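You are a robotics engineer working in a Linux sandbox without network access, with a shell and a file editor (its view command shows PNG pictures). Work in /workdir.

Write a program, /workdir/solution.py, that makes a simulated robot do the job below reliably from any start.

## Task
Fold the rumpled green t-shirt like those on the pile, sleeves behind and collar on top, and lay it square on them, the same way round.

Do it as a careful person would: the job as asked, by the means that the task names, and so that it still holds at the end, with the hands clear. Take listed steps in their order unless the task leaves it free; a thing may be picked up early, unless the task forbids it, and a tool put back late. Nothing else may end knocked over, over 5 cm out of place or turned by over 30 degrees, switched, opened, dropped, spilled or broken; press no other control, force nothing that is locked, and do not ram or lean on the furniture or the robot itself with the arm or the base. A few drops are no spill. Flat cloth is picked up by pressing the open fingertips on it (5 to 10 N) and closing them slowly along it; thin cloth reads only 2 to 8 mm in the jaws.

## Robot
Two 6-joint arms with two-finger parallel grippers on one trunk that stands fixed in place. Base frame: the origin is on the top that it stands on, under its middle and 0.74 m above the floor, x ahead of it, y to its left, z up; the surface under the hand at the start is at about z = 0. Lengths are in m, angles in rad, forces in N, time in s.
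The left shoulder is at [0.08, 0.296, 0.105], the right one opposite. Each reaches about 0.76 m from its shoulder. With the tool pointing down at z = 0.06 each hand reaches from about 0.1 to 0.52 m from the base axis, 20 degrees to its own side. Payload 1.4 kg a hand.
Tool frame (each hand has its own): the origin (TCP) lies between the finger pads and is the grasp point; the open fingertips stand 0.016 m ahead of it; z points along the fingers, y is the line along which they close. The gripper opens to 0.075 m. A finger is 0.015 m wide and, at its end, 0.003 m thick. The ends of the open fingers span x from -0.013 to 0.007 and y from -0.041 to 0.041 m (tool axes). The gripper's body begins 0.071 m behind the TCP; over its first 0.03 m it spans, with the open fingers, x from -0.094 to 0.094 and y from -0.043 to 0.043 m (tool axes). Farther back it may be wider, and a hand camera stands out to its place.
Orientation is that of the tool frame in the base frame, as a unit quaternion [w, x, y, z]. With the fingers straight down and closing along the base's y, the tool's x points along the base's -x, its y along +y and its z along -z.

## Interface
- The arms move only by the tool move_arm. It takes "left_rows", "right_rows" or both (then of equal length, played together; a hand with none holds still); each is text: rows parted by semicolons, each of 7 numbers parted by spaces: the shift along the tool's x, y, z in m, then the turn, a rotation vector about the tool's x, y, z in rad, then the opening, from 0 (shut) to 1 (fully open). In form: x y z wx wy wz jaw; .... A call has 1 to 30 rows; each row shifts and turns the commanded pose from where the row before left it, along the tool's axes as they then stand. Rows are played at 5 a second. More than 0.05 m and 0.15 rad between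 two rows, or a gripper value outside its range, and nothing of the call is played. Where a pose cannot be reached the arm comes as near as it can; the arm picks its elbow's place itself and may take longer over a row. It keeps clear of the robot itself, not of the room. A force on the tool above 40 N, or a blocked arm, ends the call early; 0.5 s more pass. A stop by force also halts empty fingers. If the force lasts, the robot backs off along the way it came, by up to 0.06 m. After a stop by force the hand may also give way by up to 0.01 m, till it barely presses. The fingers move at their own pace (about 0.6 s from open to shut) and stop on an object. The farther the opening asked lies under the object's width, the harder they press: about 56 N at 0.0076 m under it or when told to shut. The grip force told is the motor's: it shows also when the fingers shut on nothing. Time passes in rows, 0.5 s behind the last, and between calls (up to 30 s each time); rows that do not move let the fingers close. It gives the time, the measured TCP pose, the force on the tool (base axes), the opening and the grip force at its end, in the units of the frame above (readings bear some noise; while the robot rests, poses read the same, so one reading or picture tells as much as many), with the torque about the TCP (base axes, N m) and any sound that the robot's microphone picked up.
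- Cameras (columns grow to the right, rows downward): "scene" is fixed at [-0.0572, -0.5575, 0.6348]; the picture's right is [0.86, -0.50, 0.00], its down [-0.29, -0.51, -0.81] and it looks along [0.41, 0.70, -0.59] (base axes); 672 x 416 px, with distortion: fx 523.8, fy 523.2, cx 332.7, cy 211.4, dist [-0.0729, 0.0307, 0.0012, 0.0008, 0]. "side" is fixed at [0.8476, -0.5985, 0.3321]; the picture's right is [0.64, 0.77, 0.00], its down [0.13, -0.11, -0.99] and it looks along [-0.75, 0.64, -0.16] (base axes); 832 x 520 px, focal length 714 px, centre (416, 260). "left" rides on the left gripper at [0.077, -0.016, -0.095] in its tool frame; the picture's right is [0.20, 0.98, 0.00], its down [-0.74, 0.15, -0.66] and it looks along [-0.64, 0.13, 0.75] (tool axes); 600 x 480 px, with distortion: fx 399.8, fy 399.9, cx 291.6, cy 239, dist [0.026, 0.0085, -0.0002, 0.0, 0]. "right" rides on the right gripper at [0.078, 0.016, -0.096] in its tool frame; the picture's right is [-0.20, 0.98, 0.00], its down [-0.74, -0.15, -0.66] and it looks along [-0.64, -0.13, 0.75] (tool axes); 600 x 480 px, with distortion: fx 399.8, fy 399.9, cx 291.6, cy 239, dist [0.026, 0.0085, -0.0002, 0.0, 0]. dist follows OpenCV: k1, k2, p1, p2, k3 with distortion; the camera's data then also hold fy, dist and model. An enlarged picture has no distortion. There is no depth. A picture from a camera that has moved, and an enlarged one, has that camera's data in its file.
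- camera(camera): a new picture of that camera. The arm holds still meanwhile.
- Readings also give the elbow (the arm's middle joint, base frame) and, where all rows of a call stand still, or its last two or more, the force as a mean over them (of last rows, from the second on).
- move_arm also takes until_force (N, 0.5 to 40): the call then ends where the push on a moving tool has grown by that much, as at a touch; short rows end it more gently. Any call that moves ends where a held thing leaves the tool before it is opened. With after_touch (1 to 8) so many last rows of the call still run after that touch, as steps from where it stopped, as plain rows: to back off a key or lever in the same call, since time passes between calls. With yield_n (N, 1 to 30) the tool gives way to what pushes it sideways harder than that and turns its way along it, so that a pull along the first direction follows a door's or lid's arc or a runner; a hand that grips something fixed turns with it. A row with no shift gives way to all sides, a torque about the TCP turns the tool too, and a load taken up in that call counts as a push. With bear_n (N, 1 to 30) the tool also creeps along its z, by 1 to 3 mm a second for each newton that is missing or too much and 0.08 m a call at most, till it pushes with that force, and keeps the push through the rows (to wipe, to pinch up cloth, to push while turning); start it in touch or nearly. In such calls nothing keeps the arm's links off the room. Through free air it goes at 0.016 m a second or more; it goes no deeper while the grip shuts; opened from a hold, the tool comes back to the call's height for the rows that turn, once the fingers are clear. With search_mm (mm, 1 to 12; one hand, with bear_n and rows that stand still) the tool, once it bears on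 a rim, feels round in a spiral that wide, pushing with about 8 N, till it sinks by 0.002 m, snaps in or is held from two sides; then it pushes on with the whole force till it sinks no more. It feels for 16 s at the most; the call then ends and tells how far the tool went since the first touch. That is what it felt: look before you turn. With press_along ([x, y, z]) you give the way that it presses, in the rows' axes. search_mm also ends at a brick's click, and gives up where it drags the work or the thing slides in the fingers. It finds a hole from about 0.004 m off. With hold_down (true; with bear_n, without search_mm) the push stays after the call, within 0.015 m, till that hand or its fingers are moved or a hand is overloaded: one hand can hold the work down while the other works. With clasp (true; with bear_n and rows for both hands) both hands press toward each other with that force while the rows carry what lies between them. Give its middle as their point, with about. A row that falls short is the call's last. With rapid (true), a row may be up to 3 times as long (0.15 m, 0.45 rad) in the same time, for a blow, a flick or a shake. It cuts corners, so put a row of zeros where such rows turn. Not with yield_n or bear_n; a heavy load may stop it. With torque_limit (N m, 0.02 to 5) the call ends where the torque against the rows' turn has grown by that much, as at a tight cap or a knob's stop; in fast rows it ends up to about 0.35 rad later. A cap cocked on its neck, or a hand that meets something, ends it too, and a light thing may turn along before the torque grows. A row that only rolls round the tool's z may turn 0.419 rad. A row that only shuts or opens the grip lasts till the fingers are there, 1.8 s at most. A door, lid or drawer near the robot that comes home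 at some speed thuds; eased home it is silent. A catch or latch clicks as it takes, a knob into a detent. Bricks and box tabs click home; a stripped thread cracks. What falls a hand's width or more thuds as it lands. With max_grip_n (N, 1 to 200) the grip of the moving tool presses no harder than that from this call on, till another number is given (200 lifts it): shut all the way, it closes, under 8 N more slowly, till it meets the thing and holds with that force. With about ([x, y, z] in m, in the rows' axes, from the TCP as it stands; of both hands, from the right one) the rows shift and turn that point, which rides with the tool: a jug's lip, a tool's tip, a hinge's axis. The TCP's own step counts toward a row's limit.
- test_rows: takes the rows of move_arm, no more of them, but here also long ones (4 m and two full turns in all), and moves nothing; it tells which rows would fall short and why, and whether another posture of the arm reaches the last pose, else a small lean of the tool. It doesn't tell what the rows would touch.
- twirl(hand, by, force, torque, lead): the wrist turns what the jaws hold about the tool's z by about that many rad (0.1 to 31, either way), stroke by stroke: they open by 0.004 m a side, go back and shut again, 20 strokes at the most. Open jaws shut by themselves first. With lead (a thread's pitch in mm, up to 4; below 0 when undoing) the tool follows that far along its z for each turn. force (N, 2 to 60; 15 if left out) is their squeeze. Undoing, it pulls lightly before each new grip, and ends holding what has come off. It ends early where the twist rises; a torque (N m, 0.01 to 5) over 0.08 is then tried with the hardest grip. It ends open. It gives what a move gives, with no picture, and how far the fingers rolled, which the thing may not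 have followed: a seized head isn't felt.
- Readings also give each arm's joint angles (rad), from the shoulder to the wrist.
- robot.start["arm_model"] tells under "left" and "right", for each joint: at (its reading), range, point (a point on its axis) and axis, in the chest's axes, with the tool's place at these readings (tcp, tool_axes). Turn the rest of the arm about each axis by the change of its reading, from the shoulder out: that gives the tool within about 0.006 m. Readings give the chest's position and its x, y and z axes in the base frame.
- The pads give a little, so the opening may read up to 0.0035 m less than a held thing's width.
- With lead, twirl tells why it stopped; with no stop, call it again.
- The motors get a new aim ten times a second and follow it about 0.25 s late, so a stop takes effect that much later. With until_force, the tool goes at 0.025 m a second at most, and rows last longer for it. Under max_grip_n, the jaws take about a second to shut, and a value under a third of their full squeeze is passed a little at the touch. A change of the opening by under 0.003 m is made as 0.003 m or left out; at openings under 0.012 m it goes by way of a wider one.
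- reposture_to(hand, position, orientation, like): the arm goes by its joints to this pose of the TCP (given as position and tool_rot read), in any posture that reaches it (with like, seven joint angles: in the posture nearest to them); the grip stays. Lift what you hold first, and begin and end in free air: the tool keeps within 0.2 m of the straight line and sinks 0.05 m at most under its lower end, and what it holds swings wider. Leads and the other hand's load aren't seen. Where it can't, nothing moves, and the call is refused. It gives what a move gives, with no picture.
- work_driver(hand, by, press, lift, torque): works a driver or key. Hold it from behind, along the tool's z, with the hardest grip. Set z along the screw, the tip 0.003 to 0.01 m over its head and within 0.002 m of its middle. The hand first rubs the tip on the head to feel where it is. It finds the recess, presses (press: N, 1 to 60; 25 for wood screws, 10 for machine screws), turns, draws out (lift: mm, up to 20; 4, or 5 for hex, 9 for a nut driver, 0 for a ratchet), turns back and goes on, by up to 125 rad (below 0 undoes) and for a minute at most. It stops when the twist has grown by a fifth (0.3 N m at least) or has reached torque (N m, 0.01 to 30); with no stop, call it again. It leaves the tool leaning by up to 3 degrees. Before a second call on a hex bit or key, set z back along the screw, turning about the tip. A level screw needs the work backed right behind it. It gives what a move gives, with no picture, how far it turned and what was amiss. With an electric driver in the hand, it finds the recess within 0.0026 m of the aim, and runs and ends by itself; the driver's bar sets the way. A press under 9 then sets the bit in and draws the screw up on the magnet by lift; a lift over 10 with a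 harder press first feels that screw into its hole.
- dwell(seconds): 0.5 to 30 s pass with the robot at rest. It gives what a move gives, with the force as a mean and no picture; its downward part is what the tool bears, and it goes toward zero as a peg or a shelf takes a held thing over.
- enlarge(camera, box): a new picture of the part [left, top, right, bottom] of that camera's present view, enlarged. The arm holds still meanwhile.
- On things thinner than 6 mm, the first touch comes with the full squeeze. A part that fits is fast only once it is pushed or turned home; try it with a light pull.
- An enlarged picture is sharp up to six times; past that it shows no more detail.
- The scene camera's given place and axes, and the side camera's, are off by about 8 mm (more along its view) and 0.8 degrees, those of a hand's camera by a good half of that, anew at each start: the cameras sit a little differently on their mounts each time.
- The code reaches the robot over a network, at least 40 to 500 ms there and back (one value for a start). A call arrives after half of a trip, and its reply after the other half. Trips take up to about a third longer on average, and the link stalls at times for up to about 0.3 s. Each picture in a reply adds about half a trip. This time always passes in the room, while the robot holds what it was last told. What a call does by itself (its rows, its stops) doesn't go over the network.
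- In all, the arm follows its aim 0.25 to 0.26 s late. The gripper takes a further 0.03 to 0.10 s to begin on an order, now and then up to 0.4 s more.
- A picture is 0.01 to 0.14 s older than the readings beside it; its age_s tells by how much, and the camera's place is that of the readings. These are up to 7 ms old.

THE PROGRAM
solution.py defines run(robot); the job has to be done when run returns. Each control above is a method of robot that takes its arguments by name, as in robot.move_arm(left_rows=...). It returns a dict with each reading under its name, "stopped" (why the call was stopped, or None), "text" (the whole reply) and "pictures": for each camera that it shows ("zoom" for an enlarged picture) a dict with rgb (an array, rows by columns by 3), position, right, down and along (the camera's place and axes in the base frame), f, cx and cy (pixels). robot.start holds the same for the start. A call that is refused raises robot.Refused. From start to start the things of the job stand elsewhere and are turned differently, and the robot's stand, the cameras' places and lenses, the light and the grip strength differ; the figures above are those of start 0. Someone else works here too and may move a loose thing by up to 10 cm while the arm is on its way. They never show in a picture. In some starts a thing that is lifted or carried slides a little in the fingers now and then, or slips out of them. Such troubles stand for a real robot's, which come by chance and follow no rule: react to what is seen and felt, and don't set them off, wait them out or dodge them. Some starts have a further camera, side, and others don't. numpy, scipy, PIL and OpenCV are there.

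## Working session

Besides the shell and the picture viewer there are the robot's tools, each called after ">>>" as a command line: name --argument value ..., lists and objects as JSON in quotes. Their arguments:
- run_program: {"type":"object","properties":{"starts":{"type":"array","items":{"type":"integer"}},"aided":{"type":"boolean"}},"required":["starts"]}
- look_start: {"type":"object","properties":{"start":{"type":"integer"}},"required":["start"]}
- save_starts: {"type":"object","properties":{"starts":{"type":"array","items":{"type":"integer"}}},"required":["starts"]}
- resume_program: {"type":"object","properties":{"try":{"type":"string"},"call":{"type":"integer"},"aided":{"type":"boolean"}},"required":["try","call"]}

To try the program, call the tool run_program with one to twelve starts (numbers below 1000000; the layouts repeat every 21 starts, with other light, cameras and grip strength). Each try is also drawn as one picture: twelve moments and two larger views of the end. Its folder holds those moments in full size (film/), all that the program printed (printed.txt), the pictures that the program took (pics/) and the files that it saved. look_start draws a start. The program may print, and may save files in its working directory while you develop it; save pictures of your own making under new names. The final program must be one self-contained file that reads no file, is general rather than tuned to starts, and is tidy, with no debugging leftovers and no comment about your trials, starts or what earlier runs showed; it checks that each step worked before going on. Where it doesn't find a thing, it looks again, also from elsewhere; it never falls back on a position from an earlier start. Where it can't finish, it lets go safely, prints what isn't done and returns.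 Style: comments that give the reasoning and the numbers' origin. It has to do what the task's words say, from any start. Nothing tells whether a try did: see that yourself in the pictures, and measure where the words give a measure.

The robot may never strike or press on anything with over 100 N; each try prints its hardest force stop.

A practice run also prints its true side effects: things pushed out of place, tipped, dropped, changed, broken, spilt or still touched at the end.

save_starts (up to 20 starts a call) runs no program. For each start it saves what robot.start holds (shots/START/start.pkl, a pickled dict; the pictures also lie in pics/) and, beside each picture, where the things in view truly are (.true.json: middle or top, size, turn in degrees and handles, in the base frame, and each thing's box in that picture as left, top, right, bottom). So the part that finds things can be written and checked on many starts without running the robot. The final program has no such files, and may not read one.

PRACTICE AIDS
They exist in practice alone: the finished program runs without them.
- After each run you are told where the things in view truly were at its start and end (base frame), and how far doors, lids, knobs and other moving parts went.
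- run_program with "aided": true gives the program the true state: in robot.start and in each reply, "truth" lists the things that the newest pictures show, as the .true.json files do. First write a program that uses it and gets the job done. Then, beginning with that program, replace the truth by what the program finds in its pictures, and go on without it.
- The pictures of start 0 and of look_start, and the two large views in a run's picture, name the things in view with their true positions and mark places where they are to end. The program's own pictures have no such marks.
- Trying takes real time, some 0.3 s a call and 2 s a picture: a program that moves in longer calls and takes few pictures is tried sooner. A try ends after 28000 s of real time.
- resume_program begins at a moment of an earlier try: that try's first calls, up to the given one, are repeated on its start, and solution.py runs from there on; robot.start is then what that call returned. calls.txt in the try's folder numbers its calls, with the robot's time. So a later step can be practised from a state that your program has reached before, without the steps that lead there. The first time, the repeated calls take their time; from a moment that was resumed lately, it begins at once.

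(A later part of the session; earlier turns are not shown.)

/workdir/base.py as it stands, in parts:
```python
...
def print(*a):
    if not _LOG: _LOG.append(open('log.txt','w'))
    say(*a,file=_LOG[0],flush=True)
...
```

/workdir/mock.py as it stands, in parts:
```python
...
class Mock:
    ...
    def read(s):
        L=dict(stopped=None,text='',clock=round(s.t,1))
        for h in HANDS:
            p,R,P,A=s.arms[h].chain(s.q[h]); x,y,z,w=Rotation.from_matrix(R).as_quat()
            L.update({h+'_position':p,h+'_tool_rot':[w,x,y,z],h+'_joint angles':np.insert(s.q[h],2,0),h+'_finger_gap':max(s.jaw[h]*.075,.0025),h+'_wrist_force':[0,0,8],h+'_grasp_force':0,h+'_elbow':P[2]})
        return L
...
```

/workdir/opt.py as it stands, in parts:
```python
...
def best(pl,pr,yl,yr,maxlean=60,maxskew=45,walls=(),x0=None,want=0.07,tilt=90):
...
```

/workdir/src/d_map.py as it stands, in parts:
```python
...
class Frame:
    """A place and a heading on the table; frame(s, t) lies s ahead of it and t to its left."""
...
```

```bash
cd /workdir && cat src/c_vision.py src/d_map.py src/dev.py
```

```text
# ---------------------------------------------------------------- seeing

CLOTH_Z = 0.003   # the outline of two flat layers of cloth lies about this high


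def tint_of(rgb):
    """Green less red as a share of all light: shadows and exposure do not change it."""
    smooth = cv2.GaussianBlur(rgb.astype(np.float32), (0, 0), 0.8)
    return (smooth[..., 1] - smooth[..., 0]) / (smooth.sum(2) + 20)


def own_hand(pictures):
    """The pixels that are dark and not green in most of a hand's pictures: its open gripper."""
    votes = 0
    for picture in pictures:
        level = cv2.GaussianBlur(picture["rgb"].max(2), (0, 0), 1)
        votes += (level < 0.62 * np.percentile(level, 80)) & (tint_of(picture["rgb"]) < 0.03)
    parts = ndimage.label(ndimage.binary_opening(votes > 0.7 * len(pictures)))[0]
    return ndimage.binary_fill_holes(np.isin(parts, parts[-1][parts[-1] > 0]))


class View:
    """A hand camera's picture, sorted into green cloth, bare table and the rest."""

    def __init__(self, arm, readings, picture):
        self.arm, self.readings, self.rgb = arm, readings, picture["rgb"]
        self.lens = np.array([[picture["f"], 0, picture["cx"]],
                              [0, picture.get("fy", picture["f"]), picture["cy"]], [0, 0, 1]])
        self.dist = np.array(picture.get("dist", np.zeros(5)), float)
        self.play = np.zeros(6)   # this posture's own turn and shift, from the joints' slack
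        p, rot = arm.pose(readings)
        axes = np.array([picture["right"], picture["down"], picture["along"]]).T
        self.axes_on_tool = rot.T @ Rotation.from_matrix(axes).as_matrix()
        self.place_on_tool = rot.T @ (np.array(picture["position"]) - p)

        tint = tint_of(self.rgb)
        clearance = ndimage.distance_transform_edt(~arm.in_picture)
        self.clear = clearance > 4
        self.cloth = ndimage.binary_opening((tint > 0.03) & self.clear, iterations=2)
        self.cloth = ndimage.binary_fill_holes(self.cloth)   # the print belongs to the cloth
        self.table = ndimage.binary_opening((tint < -0.035) & self.clear) & ~self.cloth

        edge = self.cloth & ~ndimage.binary_erosion(self.cloth, border_value=1)
        edge &= (ndimage.distance_transform_edt(~self.table) < 4.5) & (clearance > 8)
        rows, cols = (a[::4] for a in np.nonzero(edge))
        blur = cv2.GaussianBlur(self.cloth.astype(np.float32), (0, 0), 3)
        inward = np.stack([g[rows, cols] for g in np.gradient(blur)[::-1]], 1)
        inward /= np.linalg.norm(inward, axis=1, keepdims=True) + 1e-9
        pixels = np.c_[cols, rows].astype(float)
        self.edge_rays = self.rays(pixels)
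        self.tangent_rays = self.rays(pixels + inward[:, ::-1] * [1, -1])

    def fingertip_miss(self, mount):
        """How many pixels the two fingertips are seen from where this mount would show them."""
        tips = vec([0.007, -0.039, TIP], [0.007, 0.039, TIP]) - self.place_on_tool
        rows, cols = np.nonzero(self.arm.in_picture)
        seen = []
        for u, v in self._pixels(tips @ self.axes_on_tool):
            near = np.hypot(cols - u, rows - v) < 60
            top = near & (rows < rows[near].min() + 4)
            seen.append([cols[top].mean(), rows[top].min()])
        shown = self._pixels((tips - mount[3:]) @ turn(mount[:3]) @ self.axes_on_tool)
        return (shown - seen).ravel()

    def _pixels(self, seen):
        depth = np.maximum(seen[..., 2], 1e-3)
        x, y = seen[..., 0] / depth, seen[..., 1] / depth
        k1, k2, p1, p2, k3 = self.dist
        r2 = np.minimum(x * x + y * y, 2.0)
        scale = 1 + r2 * (k1 + r2 * (k2 + r2 * k3))
        x, y = (x * scale + 2 * p1 * x * y + p2 * (r2 + 2 * x * x),
                y * scale + p1 * (r2 + 2 * y * y) + 2 * p2 * x * y)
        return np.stack([x, y], -1) * np.diag(self.lens)[:2] + self.lens[:2, 2]

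    def rays(self, pixels):
        if len(pixels) == 0:
            return np.zeros((0, 3))
        flat = cv2.undistortPoints(pixels[:, None], self.lens, self.dist)[:, 0]
        return np.c_[flat, np.ones(len(flat))]

    def camera(self):
        """The camera's true place and axes, as well as they are known."""
        p, rot = self.arm.pose(self.readings + self.arm.offset)
        p, rot = p + self.play[3:], turn(self.play[:3]) @ rot
        return (p + rot @ (self.place_on_tool + self.arm.mount[3:]),
                rot @ turn(self.arm.mount[:3]) @ self.axes_on_tool)

    def project(self, points):
        place, axes = self.camera()
        return self._pixels((points - place) @ axes)

    def outline(self, z=CLOTH_Z):
        """The cloth's edge cast on the level z: points and their unit normals."""
        place, axes = self.camera()
        cast = []
        for rays in (self.edge_rays, self.tangent_rays):
            way = rays @ axes.T
            cast.append(place + way * (z - place[2]) / np.minimum(way[:, 2:], -1e-3))
        normals = np.cross(cast[1] - cast[0], UP)
        return cast[0], normals / (np.linalg.norm(normals, axis=1, keepdims=True) + 1e-12)


def pair_up(points, normals, others, other_normals, reach):
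    """Indices of outline points that lie within reach of each other and face the same way."""
    if len(points) == 0 or len(others) == 0:
        return np.zeros(0, int), np.zeros(0, int)
    tree = cKDTree(np.c_[others, reach * other_normals])
    distance, nearest = tree.query(np.c_[points, reach * normals])
    near = np.flatnonzero(distance < reach)
    return near, nearest[near]


def calibrate(views):
    """Find the joints' offsets and the cameras' mounts that make all views' outlines agree.

    Returns for each view the share of its outline that other views confirm within 4 mm.
    """
    arms = list(dict.fromkeys(view.arm for view in views))
    first_play = 12 * len(arms)
    # What to expect: joints 2 degrees off, mounts 0.5 degrees and 3 mm, as the robot's
    # description has it; a posture's own slack is a fraction of that.
    spread = np.r_[np.tile([0.04] * 6 + [0.008] * 3 + [0.004] * 3, len(arms)),
                   np.tile([0.008] * 3 + [0.002] * 3, len(views))]
    x = np.zeros(len(spread))
    for reach in np.r_[np.geomspace(0.08, 0.004, 14), 0.004, 0.004]:
        for i, arm in enumerate(arms):
            arm.offset, arm.mount = x[12 * i:12 * i + 6], x[12 * i + 6:12 * i + 12]
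        outlines, slopes = [], []
        prior = np.diag(spread ** -2)
        for k, view in enumerate(views):
            own = slice(first_play + 6 * k, first_play + 6 * k + 6)
            view.play = x[own]
            tcp, rot, joints, hinges = view.arm.chain(view.readings + view.arm.offset)
            place = view.camera()[0]
            # How the camera turns and shifts with each unknown.
            motion = np.zeros((6, len(x)))
            i = 12 * arms.index(view.arm)
            motion[:, i:i + 6] = np.r_[hinges.T, np.cross(hinges, place - joints).T]
            motion[:3, i + 6:i + 9] = motion[3:, i + 9:i + 12] = rot
            motion[:, own] = np.eye(6)
            motion[3:, own][:, :3] = np.cross(np.eye(3), place - tcp).T
            # The fingertips themselves are only some millimetres off.
            tip = np.zeros((3, len(x)))
            tip[:, i:i + 6] = np.cross(hinges, tcp - joints).T
            prior += tip.T @ tip / (0.008 ** 2 * len(views))
            points, normals = view.outline()
            ray = points - place
            # A ray's foot slides along the ray to stay on the table.
            felt = normals - UP * ((normals * ray).sum(1) / ray[:, 2])[:, None]
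            outlines.append((points, normals))
            slopes.append(np.c_[np.cross(ray, felt), felt] @ motion)
        normal, gradient = prior, prior @ x
        for i, arm in enumerate(arms):
            view = next(view for view in views if view.arm is arm)
            miss = view.fingertip_miss(arm.mount)
            slope = np.zeros((4, len(x)))
            for k, nudge in enumerate(1e-4 * np.eye(6)):
                slope[:, 12 * i + 6 + k] = (view.fingertip_miss(arm.mount + nudge) - miss) / 1e-4
            normal += slope.T @ slope / 2 ** 2   # a tip is found to 2 pixels
            gradient += slope.T @ miss / 2 ** 2
        confirmed = [np.zeros(len(points), bool) for points, _ in outlines]
        for a, b in zip(*np.triu_indices(len(views), 1)):
            i, j = pair_up(*outlines[a], *outlines[b], reach)
            miss = ((outlines[a][0][i] - outlines[b][0][j]) * outlines[b][1][j]).sum(1)
            # Neighbouring points err alike, so each counts for little.
            weight = 0.3 / len(views) / ((reach / 4) ** 2 + miss ** 2)
            slope = slopes[a][i] - slopes[b][j]
            normal += slope.T @ (slope * weight[:, None])
            gradient += slope.T @ (miss * weight)
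            confirmed[a][i] = confirmed[b][j] = True
        x = x - np.linalg.solve(normal, gradient)
    return np.array([c.mean() if len(c) else 0.0 for c in confirmed])


CELL = 0.002                  # the map's grain
MAP_X, MAP_Y = (-0.06, 0.80), (-0.72, 0.52)   # all that the arms reach


class Map:
    """Views merged on the level z, as seen from straight above."""

    def __init__(self, views, z=CLOTH_Z):
        x, y = np.meshgrid(np.arange(*MAP_X, CELL), np.arange(*MAP_Y, CELL), indexing="ij")
        self.points = np.stack([x, y, np.full_like(x, z)], -1)
        cloth, table = np.zeros((2, *x.shape), bool)
        colour, weights = np.zeros((*x.shape, 3)), np.zeros(x.shape)
        for view in views:
            pixels = view.project(self.points).astype(np.float32)
            layers = np.dstack([view.cloth, view.table, view.clear]).astype(np.float32)
            layers = cv2.remap(layers, pixels, None, cv2.INTER_LINEAR) > 0.5
            cloth |= layers[..., 0]
            table |= layers[..., 1]
            # The steepest view of a spot shows it best.
            ray = self.points - view.camera()[0]
            weight = layers[..., 2] * (ray[..., 2] ** 2 / (ray ** 2).sum(-1)) ** 8
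            colour += cv2.remap(view.rgb, pixels, None, cv2.INTER_LINEAR) * weight[..., None]
            weights += weight
        self.rgb = (colour / (weights[..., None] + 1e-30)).astype(np.uint8)
        self.table = table
        # What stands up hides the table behind it from one view, but not from another.
        self.cloth = ndimage.binary_fill_holes(ndimage.binary_opening(cloth & ~table, iterations=2))

    def pieces(self):
        """The masks of the pieces of cloth over 100 cm2, the largest first."""
        labels, count = ndimage.label(self.cloth)
        masks = [labels == k for k in 1 + np.argsort(-np.bincount(labels.ravel())[1:])[:4]]
        return [m for m in masks if m.sum() * CELL ** 2 > 0.01]

    def contour(self, mask):
        """The mask's outline as complex numbers, anticlockwise, one every CELL."""
        found = cv2.findContours(mask.astype(np.uint8), cv2.RETR_EXTERNAL, cv2.CHAIN_APPROX_NONE)
        cols, rows = max(found[0], key=len)[:, 0].T
        line = ndimage.gaussian_filter1d(self.points[rows, cols, :2], 1.5, axis=0, mode="wrap")
        line = line @ [1, 1j]
        if (np.conj(line) * np.roll(line, -1)).imag.sum() < 0:
            line = line[::-1]
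        return evenly(np.r_[line, line[0]])


def evenly(line):
    length = np.r_[0, np.cumsum(np.abs(np.diff(line)))]
    return np.interp(np.arange(0, length[-1], CELL), length, line)


class Frame:
    """A place and a heading on the table; frame(s, t) lies s ahead of it and t to its left."""

    def __init__(self, origin, yaw):
        self.origin, self.yaw = vec(origin[0], origin[1], 0), yaw

    def __call__(self, s, t=0.0, z=0.0):
        return self.origin + s * along(self.yaw) + t * along(self.yaw + 90) + z * UP

    def local(self, points):
        return (points - self.origin) @ turn(np.radians(self.yaw) * UP)


def match(contour, corners, accept=lambda frame: True):
    """Where a stretch of the contour runs most like the line through corners [(s, t), ...].

    Returns the frame of those corners and the mean miss.
    """
    shape = evenly(np.array(corners) @ [1, 1j])
    stretches = contour[(np.arange(len(contour))[:, None] + np.arange(len(shape))) % len(contour)]
    centred = stretches - stretches.mean(1, keepdims=True)
    spin = np.exp(1j * np.angle(centred @ np.conj(shape - shape.mean())))
    miss = np.abs(centred - spin[:, None] * (shape - shape.mean())).mean(1)
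    for k in np.argsort(miss):
        origin = stretches[k].mean() - spin[k] * shape.mean()
        frame = Frame((origin.real, origin.imag), np.degrees(np.angle(spin[k])))
        if accept(frame):
            return frame, miss[k]
    return None, np.inf


# ---- development only
import time, pickle, glob, json
say=print; _LOG=[]
def log(*a):
    if not _LOG: _LOG.append(open('log.txt','w'))
    say(*a,file=_LOG[0],flush=True)
class Spy:
    def __init__(s,r):
        s.r=r; s.start=r.start; s.n=0; s.Refused=r.Refused; s.truth=None; s.tl=''; s.seen=set()
    def __getattr__(s,name):
        def f(**kw):
            t=time.time(); L=getattr(s.r,name)(**kw); s.n+=1
            if 'clock' in L:
                hs=[h for h in HANDS if h+'_rows' in kw]; n=kw[hs[0]+'_rows'].count(';')+1 if hs else 0
                o={k:v for k,v in kw.items() if 'rows' not in k and k!='press_along'}
                log(f"[{s.n}] {time.time()-t:.0f}s t={L['clock']} n={n} {o or ''} {(L['stopped'] or '')[:90]}",*[f"| {h[0]} {(s.H.pose(h)[0]*1e3).round().astype(int) if 0 else (true_tip(s.H,L,h)*1e3).round().astype(int)} F{np.round(L[h+'_wrist_force']).astype(int)} g{L[h+'_finger_gap']*1e3:.1f}/{L[h+'_grasp_force']:.0f}" for h in hs])
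                for l in L['text'].split('\n'):
                    if not l.startswith(('left_','right_','chest','clock','stopped')) and 'joints allow' not in l and 'so far' not in l: log('     >>',l[:250])
                e=np.array(L['left_elbow'])
                if e[1]-e[0]>0.45: log('     !! left elbow',e)
            if 'truth' in L:
                T=L['truth']; T=T['things'] if isinstance(T,dict) else T
                for th in T:
                    if th['name']=='green t-shirt': s.truth=th; s.tl=f"c {(np.array(th['corners'])*1e3).round().astype(int).tolist()} own {(np.array(th['own_corners'])*1e3).round().astype(int).tolist()} neck {(np.array(th['neck'])*1e3).round().astype(int).tolist()} open {th['lies_open']} top {th['top_z']}"
            return L
        return f
def true_tip(H,L,h):
    p,R=H.arms[h].pose(np.array(L[h+'_joint angles'])[Arm.MOVING]+H.arms[h].offset); return p+TIP*R[:,2]
def snap(H,cams,tag):
    for c in cams.split():
        if c=='side' and 'side' not in H.robot.start.get('pictures',{}): continue
        p=H.robot.camera(camera=c)['pictures'][c]; cv2.imwrite(f'p_{H.robot.n:03d}_{c}_{tag}.jpg',p['rgb'][...,::-1])
    log('   ',tag,H.robot.tl)
def draw(H,m,tag,marks=(),lines=()):
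    im=np.ascontiguousarray(m.rgb[...,::-1]); k=2; im=cv2.resize(im,None,fx=k,fy=k,interpolation=cv2.INTER_CUBIC)
    px=lambda p:(int(((p[1]-MAP_Y[0])/CELL+0.5)*k),int(((p[0]-MAP_X[0])/CELL+0.5)*k))
    for x in np.arange(0,0.8,0.1):
        for y in np.arange(-0.7,0.51,0.1): cv2.circle(im,px((x,y)),1,(255,255,0),-1)
    for p in marks: cv2.circle(im,px(p),4,(0,0,255),-1)
    for l in lines: cv2.polylines(im,[np.array([px(p) for p in l])],False,(0,255,255),1,cv2.LINE_AA)
    cv2.imwrite(f'm_{H.robot.n:03d}_{tag}.jpg',im[::-1,::-1]); log('   ',tag,H.robot.tl)
def which_start(robot):
    p=robot.start['pictures']['scene']['position']
    for f in glob.glob('/workdir/shots/*/pics/000_scene.json'):
        if np.abs(np.array(json.load(open(f))['position'])-p).max()<1e-3: return int(f.split('/')[3])
    return -1

def save_state(J,**kw):
    H=J.hands; kw={k:(('F',v.origin,v.yaw) if isinstance(v,Frame) else v) for k,v in kw.items()}
    pickle.dump(dict(arms={h:a.__dict__ for h,a in H.arms.items()},aimed=H.aimed,jaw=H.jaw,now={k:v for k,v in H.now.items() if k not in('pictures','truth')},kw=kw),open(f'state_{H.robot.n}.pkl','wb')); say('state',H.robot.n)
def load_state(robot,f):
    D=pickle.load(open(f,'rb')); robot=Spy(robot); robot.start=pickle.load(open('/workdir/shots/2/start.pkl','rb')); J=Job(robot); H=robot.H=J.hands
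    for h in HANDS: H.arms[h].__dict__.update(D['arms'][h])
    H.aimed,H.jaw,H.now=D['aimed'],D['jaw'],D['now']
    return J,{k:(Frame(*v[1:]) if isinstance(v,tuple) and isinstance(v[0],str) else v) for k,v in D['kw'].items()}
def resume_state(robot):
    """find the saved state that fits robot.start (a hand picture or readings) and the variant for it"""
    best=None
    for f in glob.glob('/workdir/runs/*/state_*.pkl'):
        n=pickle.load(open(f,'rb'))['now']
        if 'left_position' in robot.start: d=sum(np.abs(np.array(n[h+'_position'])-robot.start[h+'_position']).sum() for h in HANDS)
        else:
            h,p=next(iter(robot.start['pictures'].items())); w,x,y,z=n[h+'_tool_rot']
            d=np.linalg.norm(np.array(n[h+'_position'])+Rotation.from_quat([x,y,z,w]).apply([.0775,-.016*SIDE[h],-.0955])-p['position'])
        if best is None or d<best[0]: best=(d,f)
    J,kw=load_state(robot,best[1]); key=best[1].split('/')[3]
    V=json.load(open('/workdir/variants.json')); v={**V.get('all',{}),**V.get(key,{})}
    say(key,round(best[0],4),v)
    return J,kw,v
```

```bash
cd /workdir && cat src/e_job.py src/f_steps.py src/h_pile.py src/x22.py
```

```text
# ---------------------------------------------------------------- the job

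PARK = vec(-0.3, -0.6, 1.6, 1.4, 1.4, 0.6)
HIGH = vec(0.22, -0.4, 1.42, 1.44, 0.85, 1.95)
NEAR = vec(0.1, -0.8, 1.75, 1.44, 0.8, 1.9)
FAR = vec(0.35, -0.1, 1.15, 1.44, 0.95, 1.9)
ACROSS = vec(1.2, 0.1, 1.25, 1.44, 2.3, -1.95)
SLANT = vec(0.8, -0.4, 1.76, 1.45, 1.2, 0.6)
LOW_VIEWS = [((0.3, 0.17, 0.135), -90, 0), ((0.22, 0.05, 0.135), -10, 0), ((0.33, 0.1, 0.09), -100, 10)]
HALF = [(0, 0), (-0.009, 0.007), (-0.040, 0.0975), (-0.097, 0.203), (-0.186, 0.154), (-0.175, 0.118)]
OTHER = {"left": "right", "right": "left"}


def overhead(arm, point):
    """The posture that holds the camera 0.4 m above a point, with a free view straight down."""
    out = (point - arm.foot)[:2]
    aside = np.arcsin(min(0.128 / np.linalg.norm(out), 0.8))
    shoulder = np.arcsin(np.clip((np.linalg.norm(out) * np.cos(aside) - 0.34) / 0.264, -0.7, 0.6))
    return vec(np.radians(heading(out)) * arm.axes[0, 2] - aside, shoulder, 1.31 - shoulder, 1.45, 1.15, 1.95)


def rectangle(points):
    """The least rectangle round the points: its frame, with the length ahead, and its size."""
    centre, size, angle = cv2.minAreaRect(points[:, :2].astype(np.float32))
    return Frame(centre, angle + 90 * (size[1] > size[0])), max(size), min(size)


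class Job:
    def __init__(self, robot):
        self.hands = Hands(robot)

    def survey(self):
        H = self.hands
        shots = {h: [] for h in HANDS}
        H.swing({h: PARK for h in HANDS})
        for h in HANDS:
            for posture in (NEAR, HIGH, SLANT, ACROSS):
                H.swing({h: posture})
                shots[h].append(H.picture(h))
            for (x, y, z), yaw, lean in LOW_VIEWS:
                H.swing_to({h: (vec(x, SIDE[h] * y, z), tool(SIDE[h] * yaw, lean, SIDE[h] * yaw))})
                shots[h].append(H.picture(h))
            H.swing({h: PARK})
            H.arms[h].in_picture = own_hand([picture for _, picture in shots[h]])
        views = [View(H.arms[h], *shot) for h in HANDS for shot in shots[h]]
        confirmed = calibrate(views)
        log("confirmed", confirmed.round(2), [np.degrees(a.offset).round(1) for a in H.arms.values()])
        return views

    def look(self, left=(NEAR, FAR), right=(NEAR, FAR)):
        H = self.hands
        H.jaw = {h: 1.0 for h in HANDS}
        views = []
        for h, postures in (("right", right), ("left", left)):
            for k, posture in enumerate(postures):
                H.swing({h: posture, OTHER[h]: PARK} if k == 0 else {h: posture})
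                views.append(H.view(h))
        return views

    def pinch(self, grips, opening, force=8, exact=False, gather=False):
        """grips: {hand: (point, axes)}"""
        H = self.hands
        H.jaw.update({h: opening / FULL_GAP for h in grips})
        above = {h: (p + 0.016 * UP, axes) for h, (p, axes) in grips.items()}
        H.move(above)
        H.settle(above)
        for h, (p, axes) in grips.items():
            H.press(h, force)
            miss = (H.pose(h)[0] - p) * [1, 1, 0]
            if exact and np.linalg.norm(miss) > 0.004:
                log('   again', h, (miss * 1e3).round())
                H.move({h: (H.pose(h)[0] + 0.03 * UP, axes)})
                H.move({h: (above[h][0] - miss, axes)})
                H.press(h, force)
        log('   pinch miss', {h: ((H.pose(h)[0] - grips[h][0]) * 1e3).round() for h in grips})
        if gather:
            rows = {h: [] for h in grips}
            for h in grips:
                inward = grips[OTHER[h]][0] - grips[h][0]; inward /= np.linalg.norm(inward)
                y = H.pose(h)[1][:, 1]; step = (y * (y @ inward)) @ H.pose(h)[1] * 0.002
                for w in np.arange(opening - 0.004, 0.0139, -0.004):
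                    rows[h] += [[*(step / 2), 0, 0, 0, w / FULL_GAP]] * 2
            H.call(rows)
        try:
            H.grip(grips, 0)
        except Trouble:
            H.grip(grips, 0)
        return {h: H.gap(h) for h in grips}

    def find_pile(self, guess):
        H = self.hands
        for _ in range(2):
            H.swing({"right": overhead(H.arms["right"], guess), "left": PARK})
            m = Map([H.view("right")], 0.038)
            piece = min(m.pieces(), key=lambda p: np.linalg.norm(m.points[p].mean(0) - guess))
            frame, length, width = rectangle(m.points[piece])
            off = np.linalg.norm((frame.origin - guess)[:2])
            guess = frame.origin
            if off < 0.025:
                break
        inner = ndimage.binary_erosion(piece, iterations=4)
        light = m.rgb[..., 0].astype(float)
        printed = inner & (light > 1.8 * np.median(light[inner]))
        if frame.local(m.points[printed])[:, 0].mean() > 0:
            frame.yaw += 180
        frame.yaw = wrap(frame.yaw)
        log('pile', frame.origin, frame.yaw, length, width, off)
        draw(H, m, 'pile', [frame(0.1)], [[frame(a * length / 2, b * width / 2) for a, b in ((1, 1), (1, -1), (-1, -1), (-1, 1), (1, 1))]])
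        return frame, length, width

def upr(H,h,tip,yaw,lean=0): return tip, tool(yaw,lean,heading(tip-H.arms[h].foot))

def shoulders(m):
    shirt = m.pieces()[0]; c = m.contour(shirt); mid = m.points[shirt].mean(0)
    L, el = match(c, HALF)
    R, er = match(c, [(s, -t) for s, t in HALF[::-1]])
    log('shoulders', L.origin, L.yaw, el, R.origin, R.yaw, er)
    return L, R
def half_point(F, side, t):
    u = t - 0.050
    s = np.interp(u, [p[1] for p in HALF[:4]], [p[0] for p in HALF[:4]])
    return F(s - 0.022, side * (u - 0.010))
def hang_lay(J, L, R, t=0.14, opening=0.03, extra=0.0, psi=78):
    H = J.hands
    G = {'left': half_point(L, 1, t), 'right': half_point(R, -1, t)}
    a = heading(G['left'] - G['right']) - 90
    grips = {h: (G[h], tool(a - SIDE[h] * 45, 15, a - SIDE[h] * 45)) for h in HANDS}
    H.swing_to({h: (p + 0.09 * UP, ax) for h, (p, ax) in grips.items()})
    g = J.pinch(grips, opening)
    hw = t - 0.012 + extra
    def W(x, y, z, a, rel=45):
        return {h: upr(H, h, vec(x, y, z) + SIDE[h] * hw * along(a + 90), np.clip(a - SIDE[h] * rel, -90, 120 if h == 'right' else 5), 15) for h in HANDS}
    m = ((G['left'] + G['right']) / 2 + vec(0.33, 0, 0)) / 2
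    H.move({h: (G[h] + 0.08 * UP, grips[h][1]) for h in HANDS}, W(m[0], m[1], 0.28, a / 2), W(0.36, -0.03, 0.46, 20), pace=0.045)
    st = vec(0.275, -0.175, 0); d = along(psi)
    H.move(W(0.32, -0.13, 0.45, 55), W(*st[:2], 0.44, psi), W(*st[:2], 0.40, psi), pace=0.03)
    H.move(*[W(*(st + d * 0.38 * f)[:2], 0.40 - 0.385 * f, psi) for f in (0.25, 0.5, 0.75, 1)], pace=0.035)
    H.grip(HANDS, 0.5)
    H.move({h: upr(H, h, H.pose(h)[0] + 0.09 * UP - (h == 'right') * 0.03 * along(50), psi - SIDE[h] * 45, 15) for h in HANDS})
    return g
def flat_frame(m):
    c = m.contour(m.pieces()[0])
    F, e = match(c, [(0.16, .16), (0, .16), (0, -.16), (0.16, -.16)], lambda f: abs(wrap(f.yaw - 76)) < 40)
    P = F.local(np.c_[c.real, c.imag, 0 * c.real])
    top = P[np.abs(P[:, 1] - 0.094) < 0.004, 0].max()
    log('flat', F.origin, F.yaw, e, top)
    return F, top
def zdrape(J, F, top, zrev=0.2, pull=0.018, w=0.03, S=Frame((0.365, 0.03), 86), lean=38, stretch=0.004):
    H = J.hands
    G = {'left': F(top - 0.016, 0.094), 'right': F(0.016, 0.094)}
    span = np.linalg.norm(G['left'] - G['right']) + stretch
    yaw = {'left': -180, 'right': 0}
    grips = {h: (G[h], tool(F.yaw + yaw[h])) for h in HANDS}
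    H.swing_to({h: (p + 0.10 * UP, ax) for h, (p, ax) in grips.items()})
    g = J.pinch(grips, w)
    def W(t, z, pit):
        return {h: (S(SIDE[h] * span / 2, t, z), tool(S.yaw + yaw[h], pit, S.yaw - 90)) for h in HANDS}
    tp = 0.345; t0 = -0.094 + (tp - zrev)
    H.move({h: (G[h] + 0.05 * UP, grips[h][1]) for h in HANDS}, W(t0, 0.2, 20), W(t0 - 0.01, 0.38, 50), W(t0, 0.37, 50), pace=0.04)
    te = 0.094 - w / 2 + pull
    H.move(W(t0, tp, 45), W(-0.094, zrev, 25), pace=0.02)
    H.move(W((te - 0.094) / 2, zrev * 0.6, 25), W(te, 0.012, lean), pace=0.02)
    H.grip(HANDS, 0.25)
    back = {h: (H.pose(h)[0] - 0.035 * H.pose(h)[1][:, 2], H.pose(h)[1]) for h in HANDS}
    H.move(back, {h: (p + vec(0.03, 0, 0.09), tool(S.yaw + yaw[h], 10, S.yaw - 90)) for h, (p, _) in back.items()}, pace=0.025)
    return g
def strip_frame(m):
    c = m.contour(m.pieces()[0]); P = np.c_[c.real, c.imag, 0 * c.real]
    F, L, W = rectangle(P)
    if np.sin(np.radians(F.yaw)) < 0: F.yaw += 180
    F.yaw = wrap(F.yaw); Q = F.local(P)
    prof = [(Q[np.abs(Q[:, 0] - s) < 0.005, 1].min(), Q[np.abs(Q[:, 0] - s) < 0.005, 1].max()) for s in np.linspace(-0.17, 0.17, 7)]
    say('strip', round(L, 3), round(W, 3), round(F.yaw), [round((b - a) * 1e3) for a, b in prof])
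    return Frame(F(L / 2, np.mean(prof[3])), F.yaw), prof[3][1] - prof[3][0]

WORK = Frame((0.415, -0.195), 48)
PILE_TOP = 0.042
def piece_at(m, point):
    return min(m.pieces(), key=lambda p: np.linalg.norm((m.points[p].mean(0) - point)[:2]))
def edge_points(m, piece):
    c = m.contour(piece); return np.c_[c.real, c.imag, 0 * c.real]
def lift_off(H, hands=HANDS, by=0.035):
    H.move({h: (H.pose(h)[0] + by * UP, H.pose(h)[1]) for h in hands})
def halve(J, F, s=0.208, t=0.132, w=0.03, S=Frame((0.315, 0.055), 78)):
    H = J.hands
    lean = {'left': 0, 'right': 24}
    grips = {h: (F(s, SIDE[h] * t), tool(F.yaw - 90, lean[h], F.yaw - 90)) for h in HANDS}
    H.swing_to({h: (p + 0.10 * UP, ax) for h, (p, ax) in grips.items()})
    g = J.pinch(grips, w, exact=True)
    def W(s, z, pit):
        return {'left': (S(s, t + 0.003, z), tool(S.yaw - 90, pit * 0.8, S.yaw - 20)), 'right': (S(s, -t - 0.003, z), tool(S.yaw - 90, pit, S.yaw - 20))}
    lift_off(H)
    H.move(W(0.06, 0.15, 20), W(0.17, 0.235, 25), W(0.17, 0.21, 25), pace=0.03)
    H.move(W(0.12, 0.14, 25), W(0.012, 0.014, 35), pace=0.022)
    H.grip(HANDS, 0.25)
    back = {h: (H.pose(h)[0] - 0.035 * H.pose(h)[1][:, 2], H.pose(h)[1]) for h in HANDS}
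    H.move(back, {h: (p + 0.09 * UP, tool(S.yaw - 90)) for h, (p, _) in back.items()}, pace=0.025)
    return g
def halved_frame(m, guess=Frame((0.315, 0.055), 78)):
    """the middle of the fold, toward the collar; the length at the pinch line"""
    piece = piece_at(m, guess(0.1)); c = m.contour(piece); P = edge_points(m, piece)
    F, e = match(c, [(0.03, .158), (0, .158), (0, -.158), (0.03, -.158)], lambda f: abs(wrap(f.yaw - guess.yaw)) < 30 and np.linalg.norm(f.origin - guess.origin) < 0.08)
    Q = F.local(P); low = Q[(Q[:, 0] < 0.03) & (np.abs(Q[:, 1]) < 0.13)]
    k, b = np.polyfit(low[:, 1], low[:, 0], 1); F = Frame(F(b), F.yaw - np.degrees(k)); Q = F.local(P)
    side = Q[(Q[:, 0] > 0.015) & (Q[:, 0] < 0.035), 1]; a, b = np.median(side[side > 0]), np.median(side[side < 0])
    F = Frame(F(0, (a + b) / 2), F.yaw); Q = F.local(P)
    top = [Q[np.abs(Q[:, 1] - t) < 0.004, 0].max().round(3) for t in (0.099, 0.052, 0, -0.052, -0.099)]
    say('halved', F.origin.round(3), round(F.yaw), round(e, 4), 'w', round(a - b, 3), top)
    return F, top[0]
def slide(J, P, goal, z=PILE_TOP, force=8):
    H = J.hands; h = 'right'; foot = H.arms[h].foot; spin = wrap(goal.yaw - P.yaw)
    yaw = (heading(P.origin - foot) + heading(goal.origin - foot) - spin) / 2
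    T = lambda z: {h: (P(0, 0, z), tool(yaw, 18, yaw))}
    H.jaw[h] = 1.0
    H.swing_to(T(z + 0.09)); H.move(T(z + 0.02)); H.settle(T(z + 0.02)); H.press(h, force)
    p0, R0 = H.pose(h); arm = H.arms[h]
    grab = P.local(p0); over = 1 + 0.02 / max(np.linalg.norm(goal.origin - P.origin), 0.05)
    n = 3 + int(np.linalg.norm(goal.origin - P.origin) / 0.014); q = H.joints(h); last = arm.pose(q - arm.offset); rows = []; R = H.aimed[h]
    for f in np.linspace(0, over, n + 1)[1:]:
        G = Frame(P.origin + f * (goal.origin - P.origin), P.yaw + min(f, 1) * spin)
        q = arm.solve(G(*grab), turn(np.radians(min(f, 1) * spin) * UP) @ R0, q); new = arm.pose(q - arm.offset)
        step = rotvec(last[1].T @ new[1]); rows.append([*((new[0] - last[0]) @ R), *step, 1.0]); R = R @ turn(step); last = new
    down = [float(x) for x in -UP @ H.aimed[h]]; H.aimed[h] = R
    H.call({h: rows}, bear_n=force, press_along=down)
    log('slid', (H.pose(h)[0] - goal(*grab)).round(3))
    back = (P.origin - goal.origin); back *= 0.012 / np.linalg.norm(back)
    H.move({h: (H.pose(h)[0] + 0.09 * UP + back, H.pose(h)[1])})
def wrap_sides(J, F, top, P, w=0.06, tp=0.099, zrev=0.185, mid=(-0.02, 0.16), te=0.078, lean=45, force=8):
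    H = J.hands
    at = {'left': top - 0.024, 'right': 0.024}; yaw = {'left': -180, 'right': 0}
    grips = {h: (F(at[h], tp, 0.003), tool(F.yaw + yaw[h], 20, F.yaw + yaw[h])) for h in HANDS}
    H.swing_to({h: (p + 0.10 * UP + SIDE[h] * 0.02 * along(F.yaw), ax) for h, (p, ax) in grips.items()})
    g = J.pinch(grips, w, force, exact=True)
    s = {h: F.local(H.pose(h)[0])[0] - (top + 0.012) / 2 + SIDE[h] * 0.002 for h in HANDS}
    def W(G, t, z, pit):
        return {h: (G(s[h], t, PILE_TOP + z), turn(np.radians(pit) * along(G.yaw + 180)) @ tool(G.yaw + yaw[h], 14, G.yaw + yaw[h])) for h in HANDS}
    lift_off(H)
    G = Frame((0.35, 0.08), (F.yaw + P.yaw) / 2 + 5); zt = 0.335
    t0 = -0.094 + (zt - zrev)
    H.move(W(G, 0.03, 0.12, 20), W(G, 0, zt + 0.01, 50), W(P, t0 + 0.02, zt + 0.025, 55), W(P, t0, zt + 0.02, 55), pace=0.03)
    snap(H, 'scene side', 'over')
    H.move(W(P, t0, zt, 52), W(P, -0.094, zrev, 35), pace=0.02)
    snap(H, 'scene', 'rev')
    H.move(W(P, *mid, 30), W(P, 0.04, 0.08, 35), W(P, te, 0.022, lean), pace=0.018)
    snap(H, 'left right', 'laid')
    H.grip(HANDS, 0.3)
    back = {h: (H.pose(h)[0] - 0.045 * H.pose(h)[1][:, 2], H.pose(h)[1]) for h in HANDS}
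    H.move(back, {h: (p + 0.09 * UP + SIDE[h] * 0.03 * along(P.yaw), ax) for h, (p, ax) in back.items()}, pace=0.025)
    return g
def inspect(J, P, tag='end', z=0.052):
    H = J.hands; H.jaw['right'] = 1.0; vs = []
    out = along(heading(P.origin - H.arms['right'].foot))
    for d in (0.06 * out + 0.04 * np.cross(UP, out), 0.01 * out - 0.03 * np.cross(UP, out)):
        H.swing({'right': overhead(H.arms['right'], P.origin + d), 'left': PARK}); vs.append(H.view('right'))
    if vs[0]:
        cv2.imwrite(f'p_{H.robot.n:03d}_raw{tag}.jpg', vs[0].rgb[..., ::-1])
        draw(H, Map(vs, z), tag, [], [[P(a * .1145, b * .0945) for a, b in ((1, 1), (1, -1), (-1, -1), (-1, 1), (1, 1))]])
def piles(robot):
    L = robot.camera(camera='scene'); T = L['truth']; T = T['things'] if isinstance(T, dict) else T
    return [(t['centre'], t['yaw']) for t in T if t['name'].startswith('folded')]
def run(robot):
    robot = Spy(robot); J = Job(robot); H = robot.H = J.hands; k = which_start(robot)
    V = json.load(open('/workdir/variants.json')); v = {**V.get('all', {}), **V.get(str(k), {})}; say(v)
    try:
        views = J.survey(); m = Map(views)
        L, R = shoulders(m)
        guess = m.points[m.pieces()[1]].mean(0)
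        H.swing({'right': PARK})
        g = hang_lay(J, L, R, extra=0.003)
        m = Map(J.look()); F, top = flat_frame(m); draw(H, m, 'flat')
        say(g, robot.tl[-22:]); save_state(J, F=F, top=top, guess=guess)
        g = halve(J, F); say(g, robot.tl[-22:])
        home, _, _ = J.find_pile(guess)
        slide(J, home, WORK)
        P, _, _ = J.find_pile(WORK.origin); say('pile', P.origin.round(3), round(P.yaw), piles(robot))
        m = Map(J.look(right=(NEAR,)), 0.006); F, top = halved_frame(m); draw(H, m, 'half', [F(top - .024, .099), F(.024, .099)], [[F(0), F(.25)]])
        save_state(J, F=F, top=top, P=P, home=home)
        g = wrap_sides(J, F, top, P, **v); say(g)
        inspect(J, P); snap(H, 'scene side', 'end'); say(robot.tl)
        H.swing({'right': PARK})
        slide(J, P, home, 0.07); inspect(J, home, 'homeend')
    except Exception as e: say('TROUBLE', repr(e)); snap(H, 'scene', 'trouble')
```

```bash
cd /workdir && cat mock.py t22.py opt.py maps.py variants.json mk.sh
```

```text
"""kinematic stand-in for the robot: reports elbow angle, IK errors and clearances per call"""
import pickle, numpy as np, os
os.makedirs('/tmp/mock',exist_ok=True); os.chdir('/tmp/mock')
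G={}; exec(open('/workdir/solution.py').read(),G); globals().update({k:v for k,v in G.items() if not k.startswith('__')})
S0=pickle.load(open('/workdir/shots/2/start.pkl','rb'))
def spheres(arm,q):
    p,R,P,A=arm.chain(q); S=[];N=[]
    def add(c,r,n): S.append([*c,r]); N.append(n)
    add(arm.foot+[0,0,.04],.045,'base'); add(P[1],.05,'base')
    for f in np.linspace(.15,.85,6): add(P[1]+(P[2]-P[1])*f,.035,'upper')
    add(P[2],.055,'elbow')
    for f in np.linspace(.15,.85,6): add(P[2]+(P[3]-P[2])*f,.033,'fore')
    add(P[3],.04,'w1'); hub=p-R[:,2]*0.171; d=P[4]-hub; d/=np.linalg.norm(d); add(hub+d*0.085,.04,'w2'); add(hub+d*0.04,.04,'w2')
    for z in(-.19,-.15,-.11): add(p+R[:,2]*z,.036,'motor')
    for x in(-.075,-.04,.04,.075):
        for y in(-.025,.025): add(p+R@[x,y,-.085],.02,'body')
    add(p+R@[.105,0,-.125],.025,'cam'); add(p+R@[0,0,-.035],.02,'finger')
    return np.array(S),N
MAST=np.array([[0,0,0.03,.055]]+[[*(vec(0,0,.08)+(vec(-.057,-.557,.66)-vec(0,0,.08))*f*0),.02] for f in np.linspace(0,1,2)]+[[-0.02*z,0,z,.025] for z in np.linspace(.1,.8,15)])
class Mock:
    class Refused(Exception): pass
    def __init__(s,quiet=False):
        s.start=dict(S0); s.arms={h:Arm(S0['arm_model'][h],vec(0,0,.1049)) for h in HANDS}
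        for a in s.arms.values(): a.low=a.low-0.05; a.high=a.high+0.05; a.low[2]=0.25; a.within_reach=lambda t,x:x
        s.q={h:np.array(S0[h+'_joint angles'])[Arm.MOVING] for h in HANDS}; s.cmd={h:s.arms[h].pose(s.q[h]) for h in HANDS}; s.jaw={h:1 for h in HANDS}; s.n=0; s.t=0; s.quiet=quiet; s.worst={}
        s.start=dict(S0,**s.read())
    def read(s):
        L=dict(stopped=None,text='',clock=round(s.t,1))
        for h in HANDS:
            p,R,P,A=s.arms[h].chain(s.q[h]); x,y,z,w=Rotation.from_matrix(R).as_quat()
            L.update({h+'_position':p,h+'_tool_rot':[w,x,y,z],h+'_joint angles':np.insert(s.q[h],2,0),h+'_finger_gap':max(s.jaw[h]*.075,.0025),h+'_wrist_force':[0,0,8],h+'_grasp_force':0,h+'_elbow':P[2]})
        return L
    def move_arm(s,**kw):
        rows={h:np.array([[float(x) for x in r.split()] for r in kw[h+'_rows'].split(';')]) for h in HANDS if h+'_rows' in kw}; s.n+=1
        W={}
        def rec(k,v,tag=''):
            if k not in W or v<W[k][0]: W[k]=(v,tag)
        for i in range(len(next(iter(rows.values())))):
            for h in rows:
                r=rows[h][i]; assert np.linalg.norm(r[:3])<=.05*(3 if kw.get('rapid') else 1) and np.linalg.norm(r[3:6])<=.15*(3 if kw.get('rapid') else 1) and 0<=r[6]<=1,r
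                p,R=s.cmd[h]; s.cmd[h]=p,R=p+R@r[:3],R@turn(r[3:6]); s.jaw[h]=r[6]
                if 'bear_n' in kw: s.cmd[h]=p,R=p-UP*(p+TIP*R[:,2])[2]+UP*.004,R
                q=s.arms[h].solve(p+TIP*R[:,2],R,s.q[h]); rec('jump',-np.abs(q-s.q[h]).max(),h[0]); s.q[h]=q; pp,RR=s.arms[h].pose(q)
                rec('ik',-np.linalg.norm(pp-p)-0.1*np.linalg.norm(rotvec(RR.T@R)),h[0]); rec('elbow',q[2],h[0])
            (a,na),(b,nb)=[spheres(s.arms[h],s.q[h]) for h in HANDS]
            D=np.linalg.norm(a[:,None,:3]-b[None,:,:3],axis=2)-a[:,3:]-b[:,3]; i,j=np.unravel_index(D.argmin(),D.shape); rec('arms',D.min(),na[i]+'/'+nb[j])
            c=np.r_[a,b]; n=['l'+x for x in na]+['r'+x for x in nb]; mv=np.array(['base' not in x for x in n])
            for k,d in dict(w45=0.54-c[:,:2]@along(45)[:2]-c[:,3],s45=0.40-c[:,:2]@along(135)[:2]-c[:,3],w0=0.595-c[:,0]-c[:,3],s0=0.47-c[:,1]-c[:,3],table=np.where(mv,c[:,2]-c[:,3],1),mast=(np.linalg.norm(c[:,None,:3]-MAST[None,:,:3],axis=2)-c[:,3:]-MAST[:,3]).min(1)).items(): rec(k,d.min(),n[d.argmin()])
            for hh,(x,nx) in zip('lr',((a,na),(b,nb))):
                lo=np.array([m in('base','upper') for m in nx]); hi=np.array([m in('motor','body','cam','finger') for m in nx])
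                rec('self',(np.linalg.norm(x[lo][:,None,:3]-x[hi][None,:,:3],axis=2)-x[lo][:,3:]-x[hi][:,3]).min(),hh)
            s.t+=.2
        s.t+=.7; lim=dict(jump=-.4,ik=-.003,elbow=.6,arms=.03,w45=.015,s45=.025,w0=.015,s0=.025,table=.01,mast=.025,self=.02)
        bad=[f'{k} {v:.3f} {t}' for k,(v,t) in W.items() if v<lim[k]]
        for k,v in W.items(): s.worst[k]=min(s.worst.get(k,(9,'')),v)
        if bad and not s.quiet: print(s.n,{h[0]:(s.cmd[h][0]*1e3).round().astype(int).tolist() for h in rows},bad)
        return s.read()
    def camera(s,camera): return {'pictures':{camera:S0['pictures'][camera if camera!='side' else 'scene']}}
    def dwell(s,seconds): return s.read()
def fresh(quiet=False):
    r=Spy(Mock(quiet)); J=Job(r); r.H=J.hands; return J
G['snap']=lambda *a:None
exec(open('/workdir/mock.py').read())
J=fresh(); H=J.hands; H.swing({h:PARK for h in HANDS}); H.view=lambda h:None
J.look(); print('halve'); halve(J,Frame((0.278,-0.161),78))
for c,a in (((.506,-.296),46),((.541,-.331),46),((.298,-.417),1),((.198,-.517),1)):
    print('slide',c); inspect(J,Frame(c,a)); slide(J,Frame(c,a),WORK); inspect(J,WORK)
J.look(right=(NEAR,)); print('wrap'); J.hands.robot.r.worst={}; wrap_sides(J,Frame((0.315,0.055),78),0.212,WORK); inspect(J,WORK); print(J.hands.robot.r.worst)
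"""offline: best tool orientations for two fingertip places"""
exec(open('/workdir/mock.py').read())
from scipy.optimize import minimize
J=fresh(True); H=J.hands
def clr(q,walls=()):
    (a,na),(b,nb)=[spheres(H.arms[h],x) for h,x in zip(HANDS,q)]
    D=np.linalg.norm(a[:,None,:3]-b[None,:,:3],axis=2)-a[:,3:]-b[:,3]
    fa=np.array([n=='finger' for n in na]); D[fa]+=0.03; D[:,fa]+=0.03
    c=np.r_[a,b]; n=na+nb; mv=np.array([x not in('base','finger') for x in n])
    T=c[mv,2]-c[mv,3]+0.03
    lo=np.array([m in('base','upper') for m in na]); hi=np.array([m in('motor','body','cam','finger') for m in na])
    Sf=[(np.linalg.norm(x[lo][:,None,:3]-x[hi][None,:,:3],axis=2)-x[lo][:,3:]-x[hi][:,3]).min()+0.02 for x in (a,b)]
    W=[(d-c[:,:2]@along(w)[:2]-c[:,3]).min()+0.02 for w,d in walls]
    i,j=np.unravel_index(D.argmin(),D.shape)
    return D,T,Sf,W,na[i]+'/'+nb[j]

from scipy.optimize import least_squares
def describe(h,q):
    p,R=H.arms[h].pose(q); z=R[:,2]; lean=np.degrees(np.arccos(np.clip(-z[2],-1,1))); to=heading(z)
    D=turn(-np.radians(lean)*along(to-90))@R
    return p+TIP*z,heading(-D[:,0]),lean,to
def best(pl,pr,yl,yr,maxlean=60,maxskew=45,walls=(),x0=None,want=0.07,tilt=90):
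    def f(x):
        r=[]
        for h,q,p,y in (('left',x[:6],pl,yl),('right',x[6:],pr,yr)):
            tip,yaw,lean,to=describe(h,q); sk=wrap(yaw-y); R=H.arms[h].pose(q)[1]
            r+=[*(20*(tip-p)),sk*2e-4,lean*2e-4,max(0,abs(sk)-maxskew)*.02,max(0,lean-maxlean)*.02,max(0,np.degrees(np.arcsin(min(1,abs(R[2,1]))))-tilt)*.02]
        D,T,Sf,W,_=clr((x[:6],x[6:]),walls); al=np.r_[D.min(0),D.min(1),T,Sf,W]
        return np.r_[r,np.maximum(0,want-al)**2*30]
    lo=np.r_[H.arms['left'].low,H.arms['right'].low]; hi=np.r_[H.arms['left'].high,H.arms['right'].high]
    st=[np.concatenate([H.arms[h].solve(p,tool(y),H.guess(h,p,tool(y))) for h,p,y in (('left',pl,yl),('right',pr,yr))])]+([x0] if x0 is not None else [])
    x=min((least_squares(f,np.clip(s,lo+1e-3,hi-1e-3),bounds=(lo,hi),max_nfev=60) for s in st),key=lambda r:r.cost).x
    D,T,Sf,W,nm=clr((x[:6],x[6:]),walls)
    def d(h,q,p): tip,yaw,lean,to=describe(h,q); return f"yaw {yaw:4.0f} lean {lean:2.0f} to {to:4.0f} e{np.linalg.norm(tip-p)*1e3:.0f}"
    return x,f"L {d('left',x[:6],pl)} | R {d('right',x[6:],pr)} | arms {D.min():.3f} {nm} table {T.min()-.03:.3f} self {min(Sf)-.02:.3f} {np.round(np.array(W)-.02,3) if W else ''}"
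"""maps.py RUN tags(comma) cols w : cropped maps / photos, per start"""
from lib import *
runs=sorted([r for x in sys.argv[1].split(',') for r in glob.glob(f'runs/{x}*')],key=lambda r:(r[5:8],int(re.findall(r'start(\d+)',r)[0])))
ims=[];lab=[]
for r in runs:
    for tag in sys.argv[2].split(','):
        for f in sorted(glob.glob(f'{r}/{tag[0]}_*{tag[1:]}.jpg')):
            im=cv2.imread(f)
            if tag[0]=='m':
                g=(im[...,1].astype(int)-im[...,2]>12).astype(np.uint8); g=cv2.morphologyEx(g,cv2.MORPH_OPEN,np.ones((7,7)))
                n,l,st,c=cv2.connectedComponentsWithStats(g); k=1+st[1:,4].argmax() if n>1 else 0
                h=180 if re.search('end|pile|pack',tag) else 290; cx,cy=int(st[k,0]+st[k,2]/2),int(st[k,1]+st[k,3]/2)
                im=cv2.getRectSubPix(im,(2*h,int(2*h*(0.55 if 'strip' in tag and len(sys.argv)>5 else 1))),(cx,cy))
            ims.append(im); lab.append(r[5:].replace('start','s')+' '+f.split('/')[-1][6:-4])
sheet(ims,'v/a.png',int(sys.argv[3]),int(sys.argv[4]),lab); print(len(ims))
{"all":{"mode":"b","short":{"left":0.03,"right":0.022},"w":0.05,"inset":0.012,"force":8,"gather":false},
"0":{},
"1":{"mode":"a","force":16},
"5":{"gather":true},
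"6":{"mode":"a","gather":true,"force":16},
"7":{"w":0.06},
"8":{"mode":"a","w":0.06,"force":16},
"12":{"w":0.04,"force":25},
"13":{"mode":"a","w":0.06,"gather":true},
"10":{"force":16},
"16":{"mode":"a","force":4}}
#!/bin/bash
cd /workdir; cat src/a_geometry.py src/b_motion.py src/c_vision.py src/d_map.py src/dev.py src/e_job.py "$@" > solution.py; python -m py_compile solution.py
```

```bash
cd /workdir && cat > t23.py <<'EOF'
exec(open('/workdir/opt.py').read())
walls=((45,0.54),(135,0.40),(0,0.595),(90,0.47))
F=Frame((0.278,-0.161),78); S=Frame((0.315,0.055),78)
for t in (0.132,):
  for sk in (5,20,35):
    for yl,yr in ((-12,-12),(-12,168)):
      print(t,sk,yl,yr,best(F(.208,t),F(.208,-t),yl,yr,maxlean=35,maxskew=sk,walls=walls,tilt=12)[1])
x=None
for s,z in ((0.06,.15),(.17,.235),(.12,.14),(.012,.014),(.012,.1)):
    x,d=best(S(s,.135,z),S(s,-.135,z),-12,-12,maxlean=45,maxskew=20,walls=walls,x0=x); print(s,z,d)
EOF
time python t23.py
```

```text
0.132 5 -12 -12 L yaw  -15 lean 19 to  -10 e0 | R yaw  -11 lean  8 to   28 e0 | arms 0.066 body/cam table 0.050 self 0.099 [0.126 0.185 0.044 0.125]
0.132 5 -12 168 L yaw  -11 lean 19 to  -40 e0 | R yaw  163 lean 14 to  -42 e0 | arms 0.066 w2/fore table 0.049 self 0.092 [0.135 0.162 0.047 0.103]
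0.132 20 -12 -12 L yaw  -22 lean 16 to    9 e0 | R yaw   -2 lean 14 to   60 e0 | arms 0.065 body/cam table 0.056 self 0.101 [0.14  0.185 0.045 0.125]
0.132 20 -12 168 L yaw  -12 lean 10 to  -37 e0 | R yaw  159 lean 10 to   29 e0 | arms 0.067 w2/fore table 0.066 self 0.100 [0.156 0.185 0.045 0.125]
0.132 35 -12 -12 L yaw  -22 lean 16 to    9 e0 | R yaw   -2 lean 14 to   60 e0 | arms 0.065 body/cam table 0.056 self 0.101 [0.14  0.185 0.045 0.125]
0.132 35 -12 168 L yaw  -12 lean 10 to  -37 e0 | R yaw  159 lean 10 to   29 e0 | arms 0.067 w2/fore table 0.066 self 0.100 [0.156 0.185 0.045 0.125]
0.06 0.15 L yaw   -9 lean 12 to  -47 e0 | R yaw   -9 lean 34 to   62 e0 | arms 0.066 body/cam table 0.098 self 0.078 [0.133 0.119 0.067 0.077]
0.17 0.235 L yaw   -9 lean 34 to  -11 e0 | R yaw  -34 lean 55 to   47 e2 | arms 0.085 body/cam table 0.098 self 0.042 [0.086 0.047 0.085 0.064]
0.12 0.14 L yaw   -6 lean 11 to  -37 e0 | R yaw   -9 lean 41 to   57 e0 | arms 0.066 body/cam table 0.095 self 0.047 [0.097 0.103 0.067 0.08 ]
0.012 0.014 L yaw  -16 lean 15 to   -8 e0 | R yaw  -14 lean 10 to   48 e0 | arms 0.066 body/cam table 0.071 self 0.073 [0.12  0.17  0.045 0.11 ]
0.012 0.1 L yaw  -12 lean 13 to  -29 e0 | R yaw  -11 lean 21 to   69 e0 | arms 0.066 body/cam table 0.095 self 0.091 [0.147 0.144 0.046 0.089]
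real	0m12.156s
user	0m12.030s
sys	0m0.135s
```

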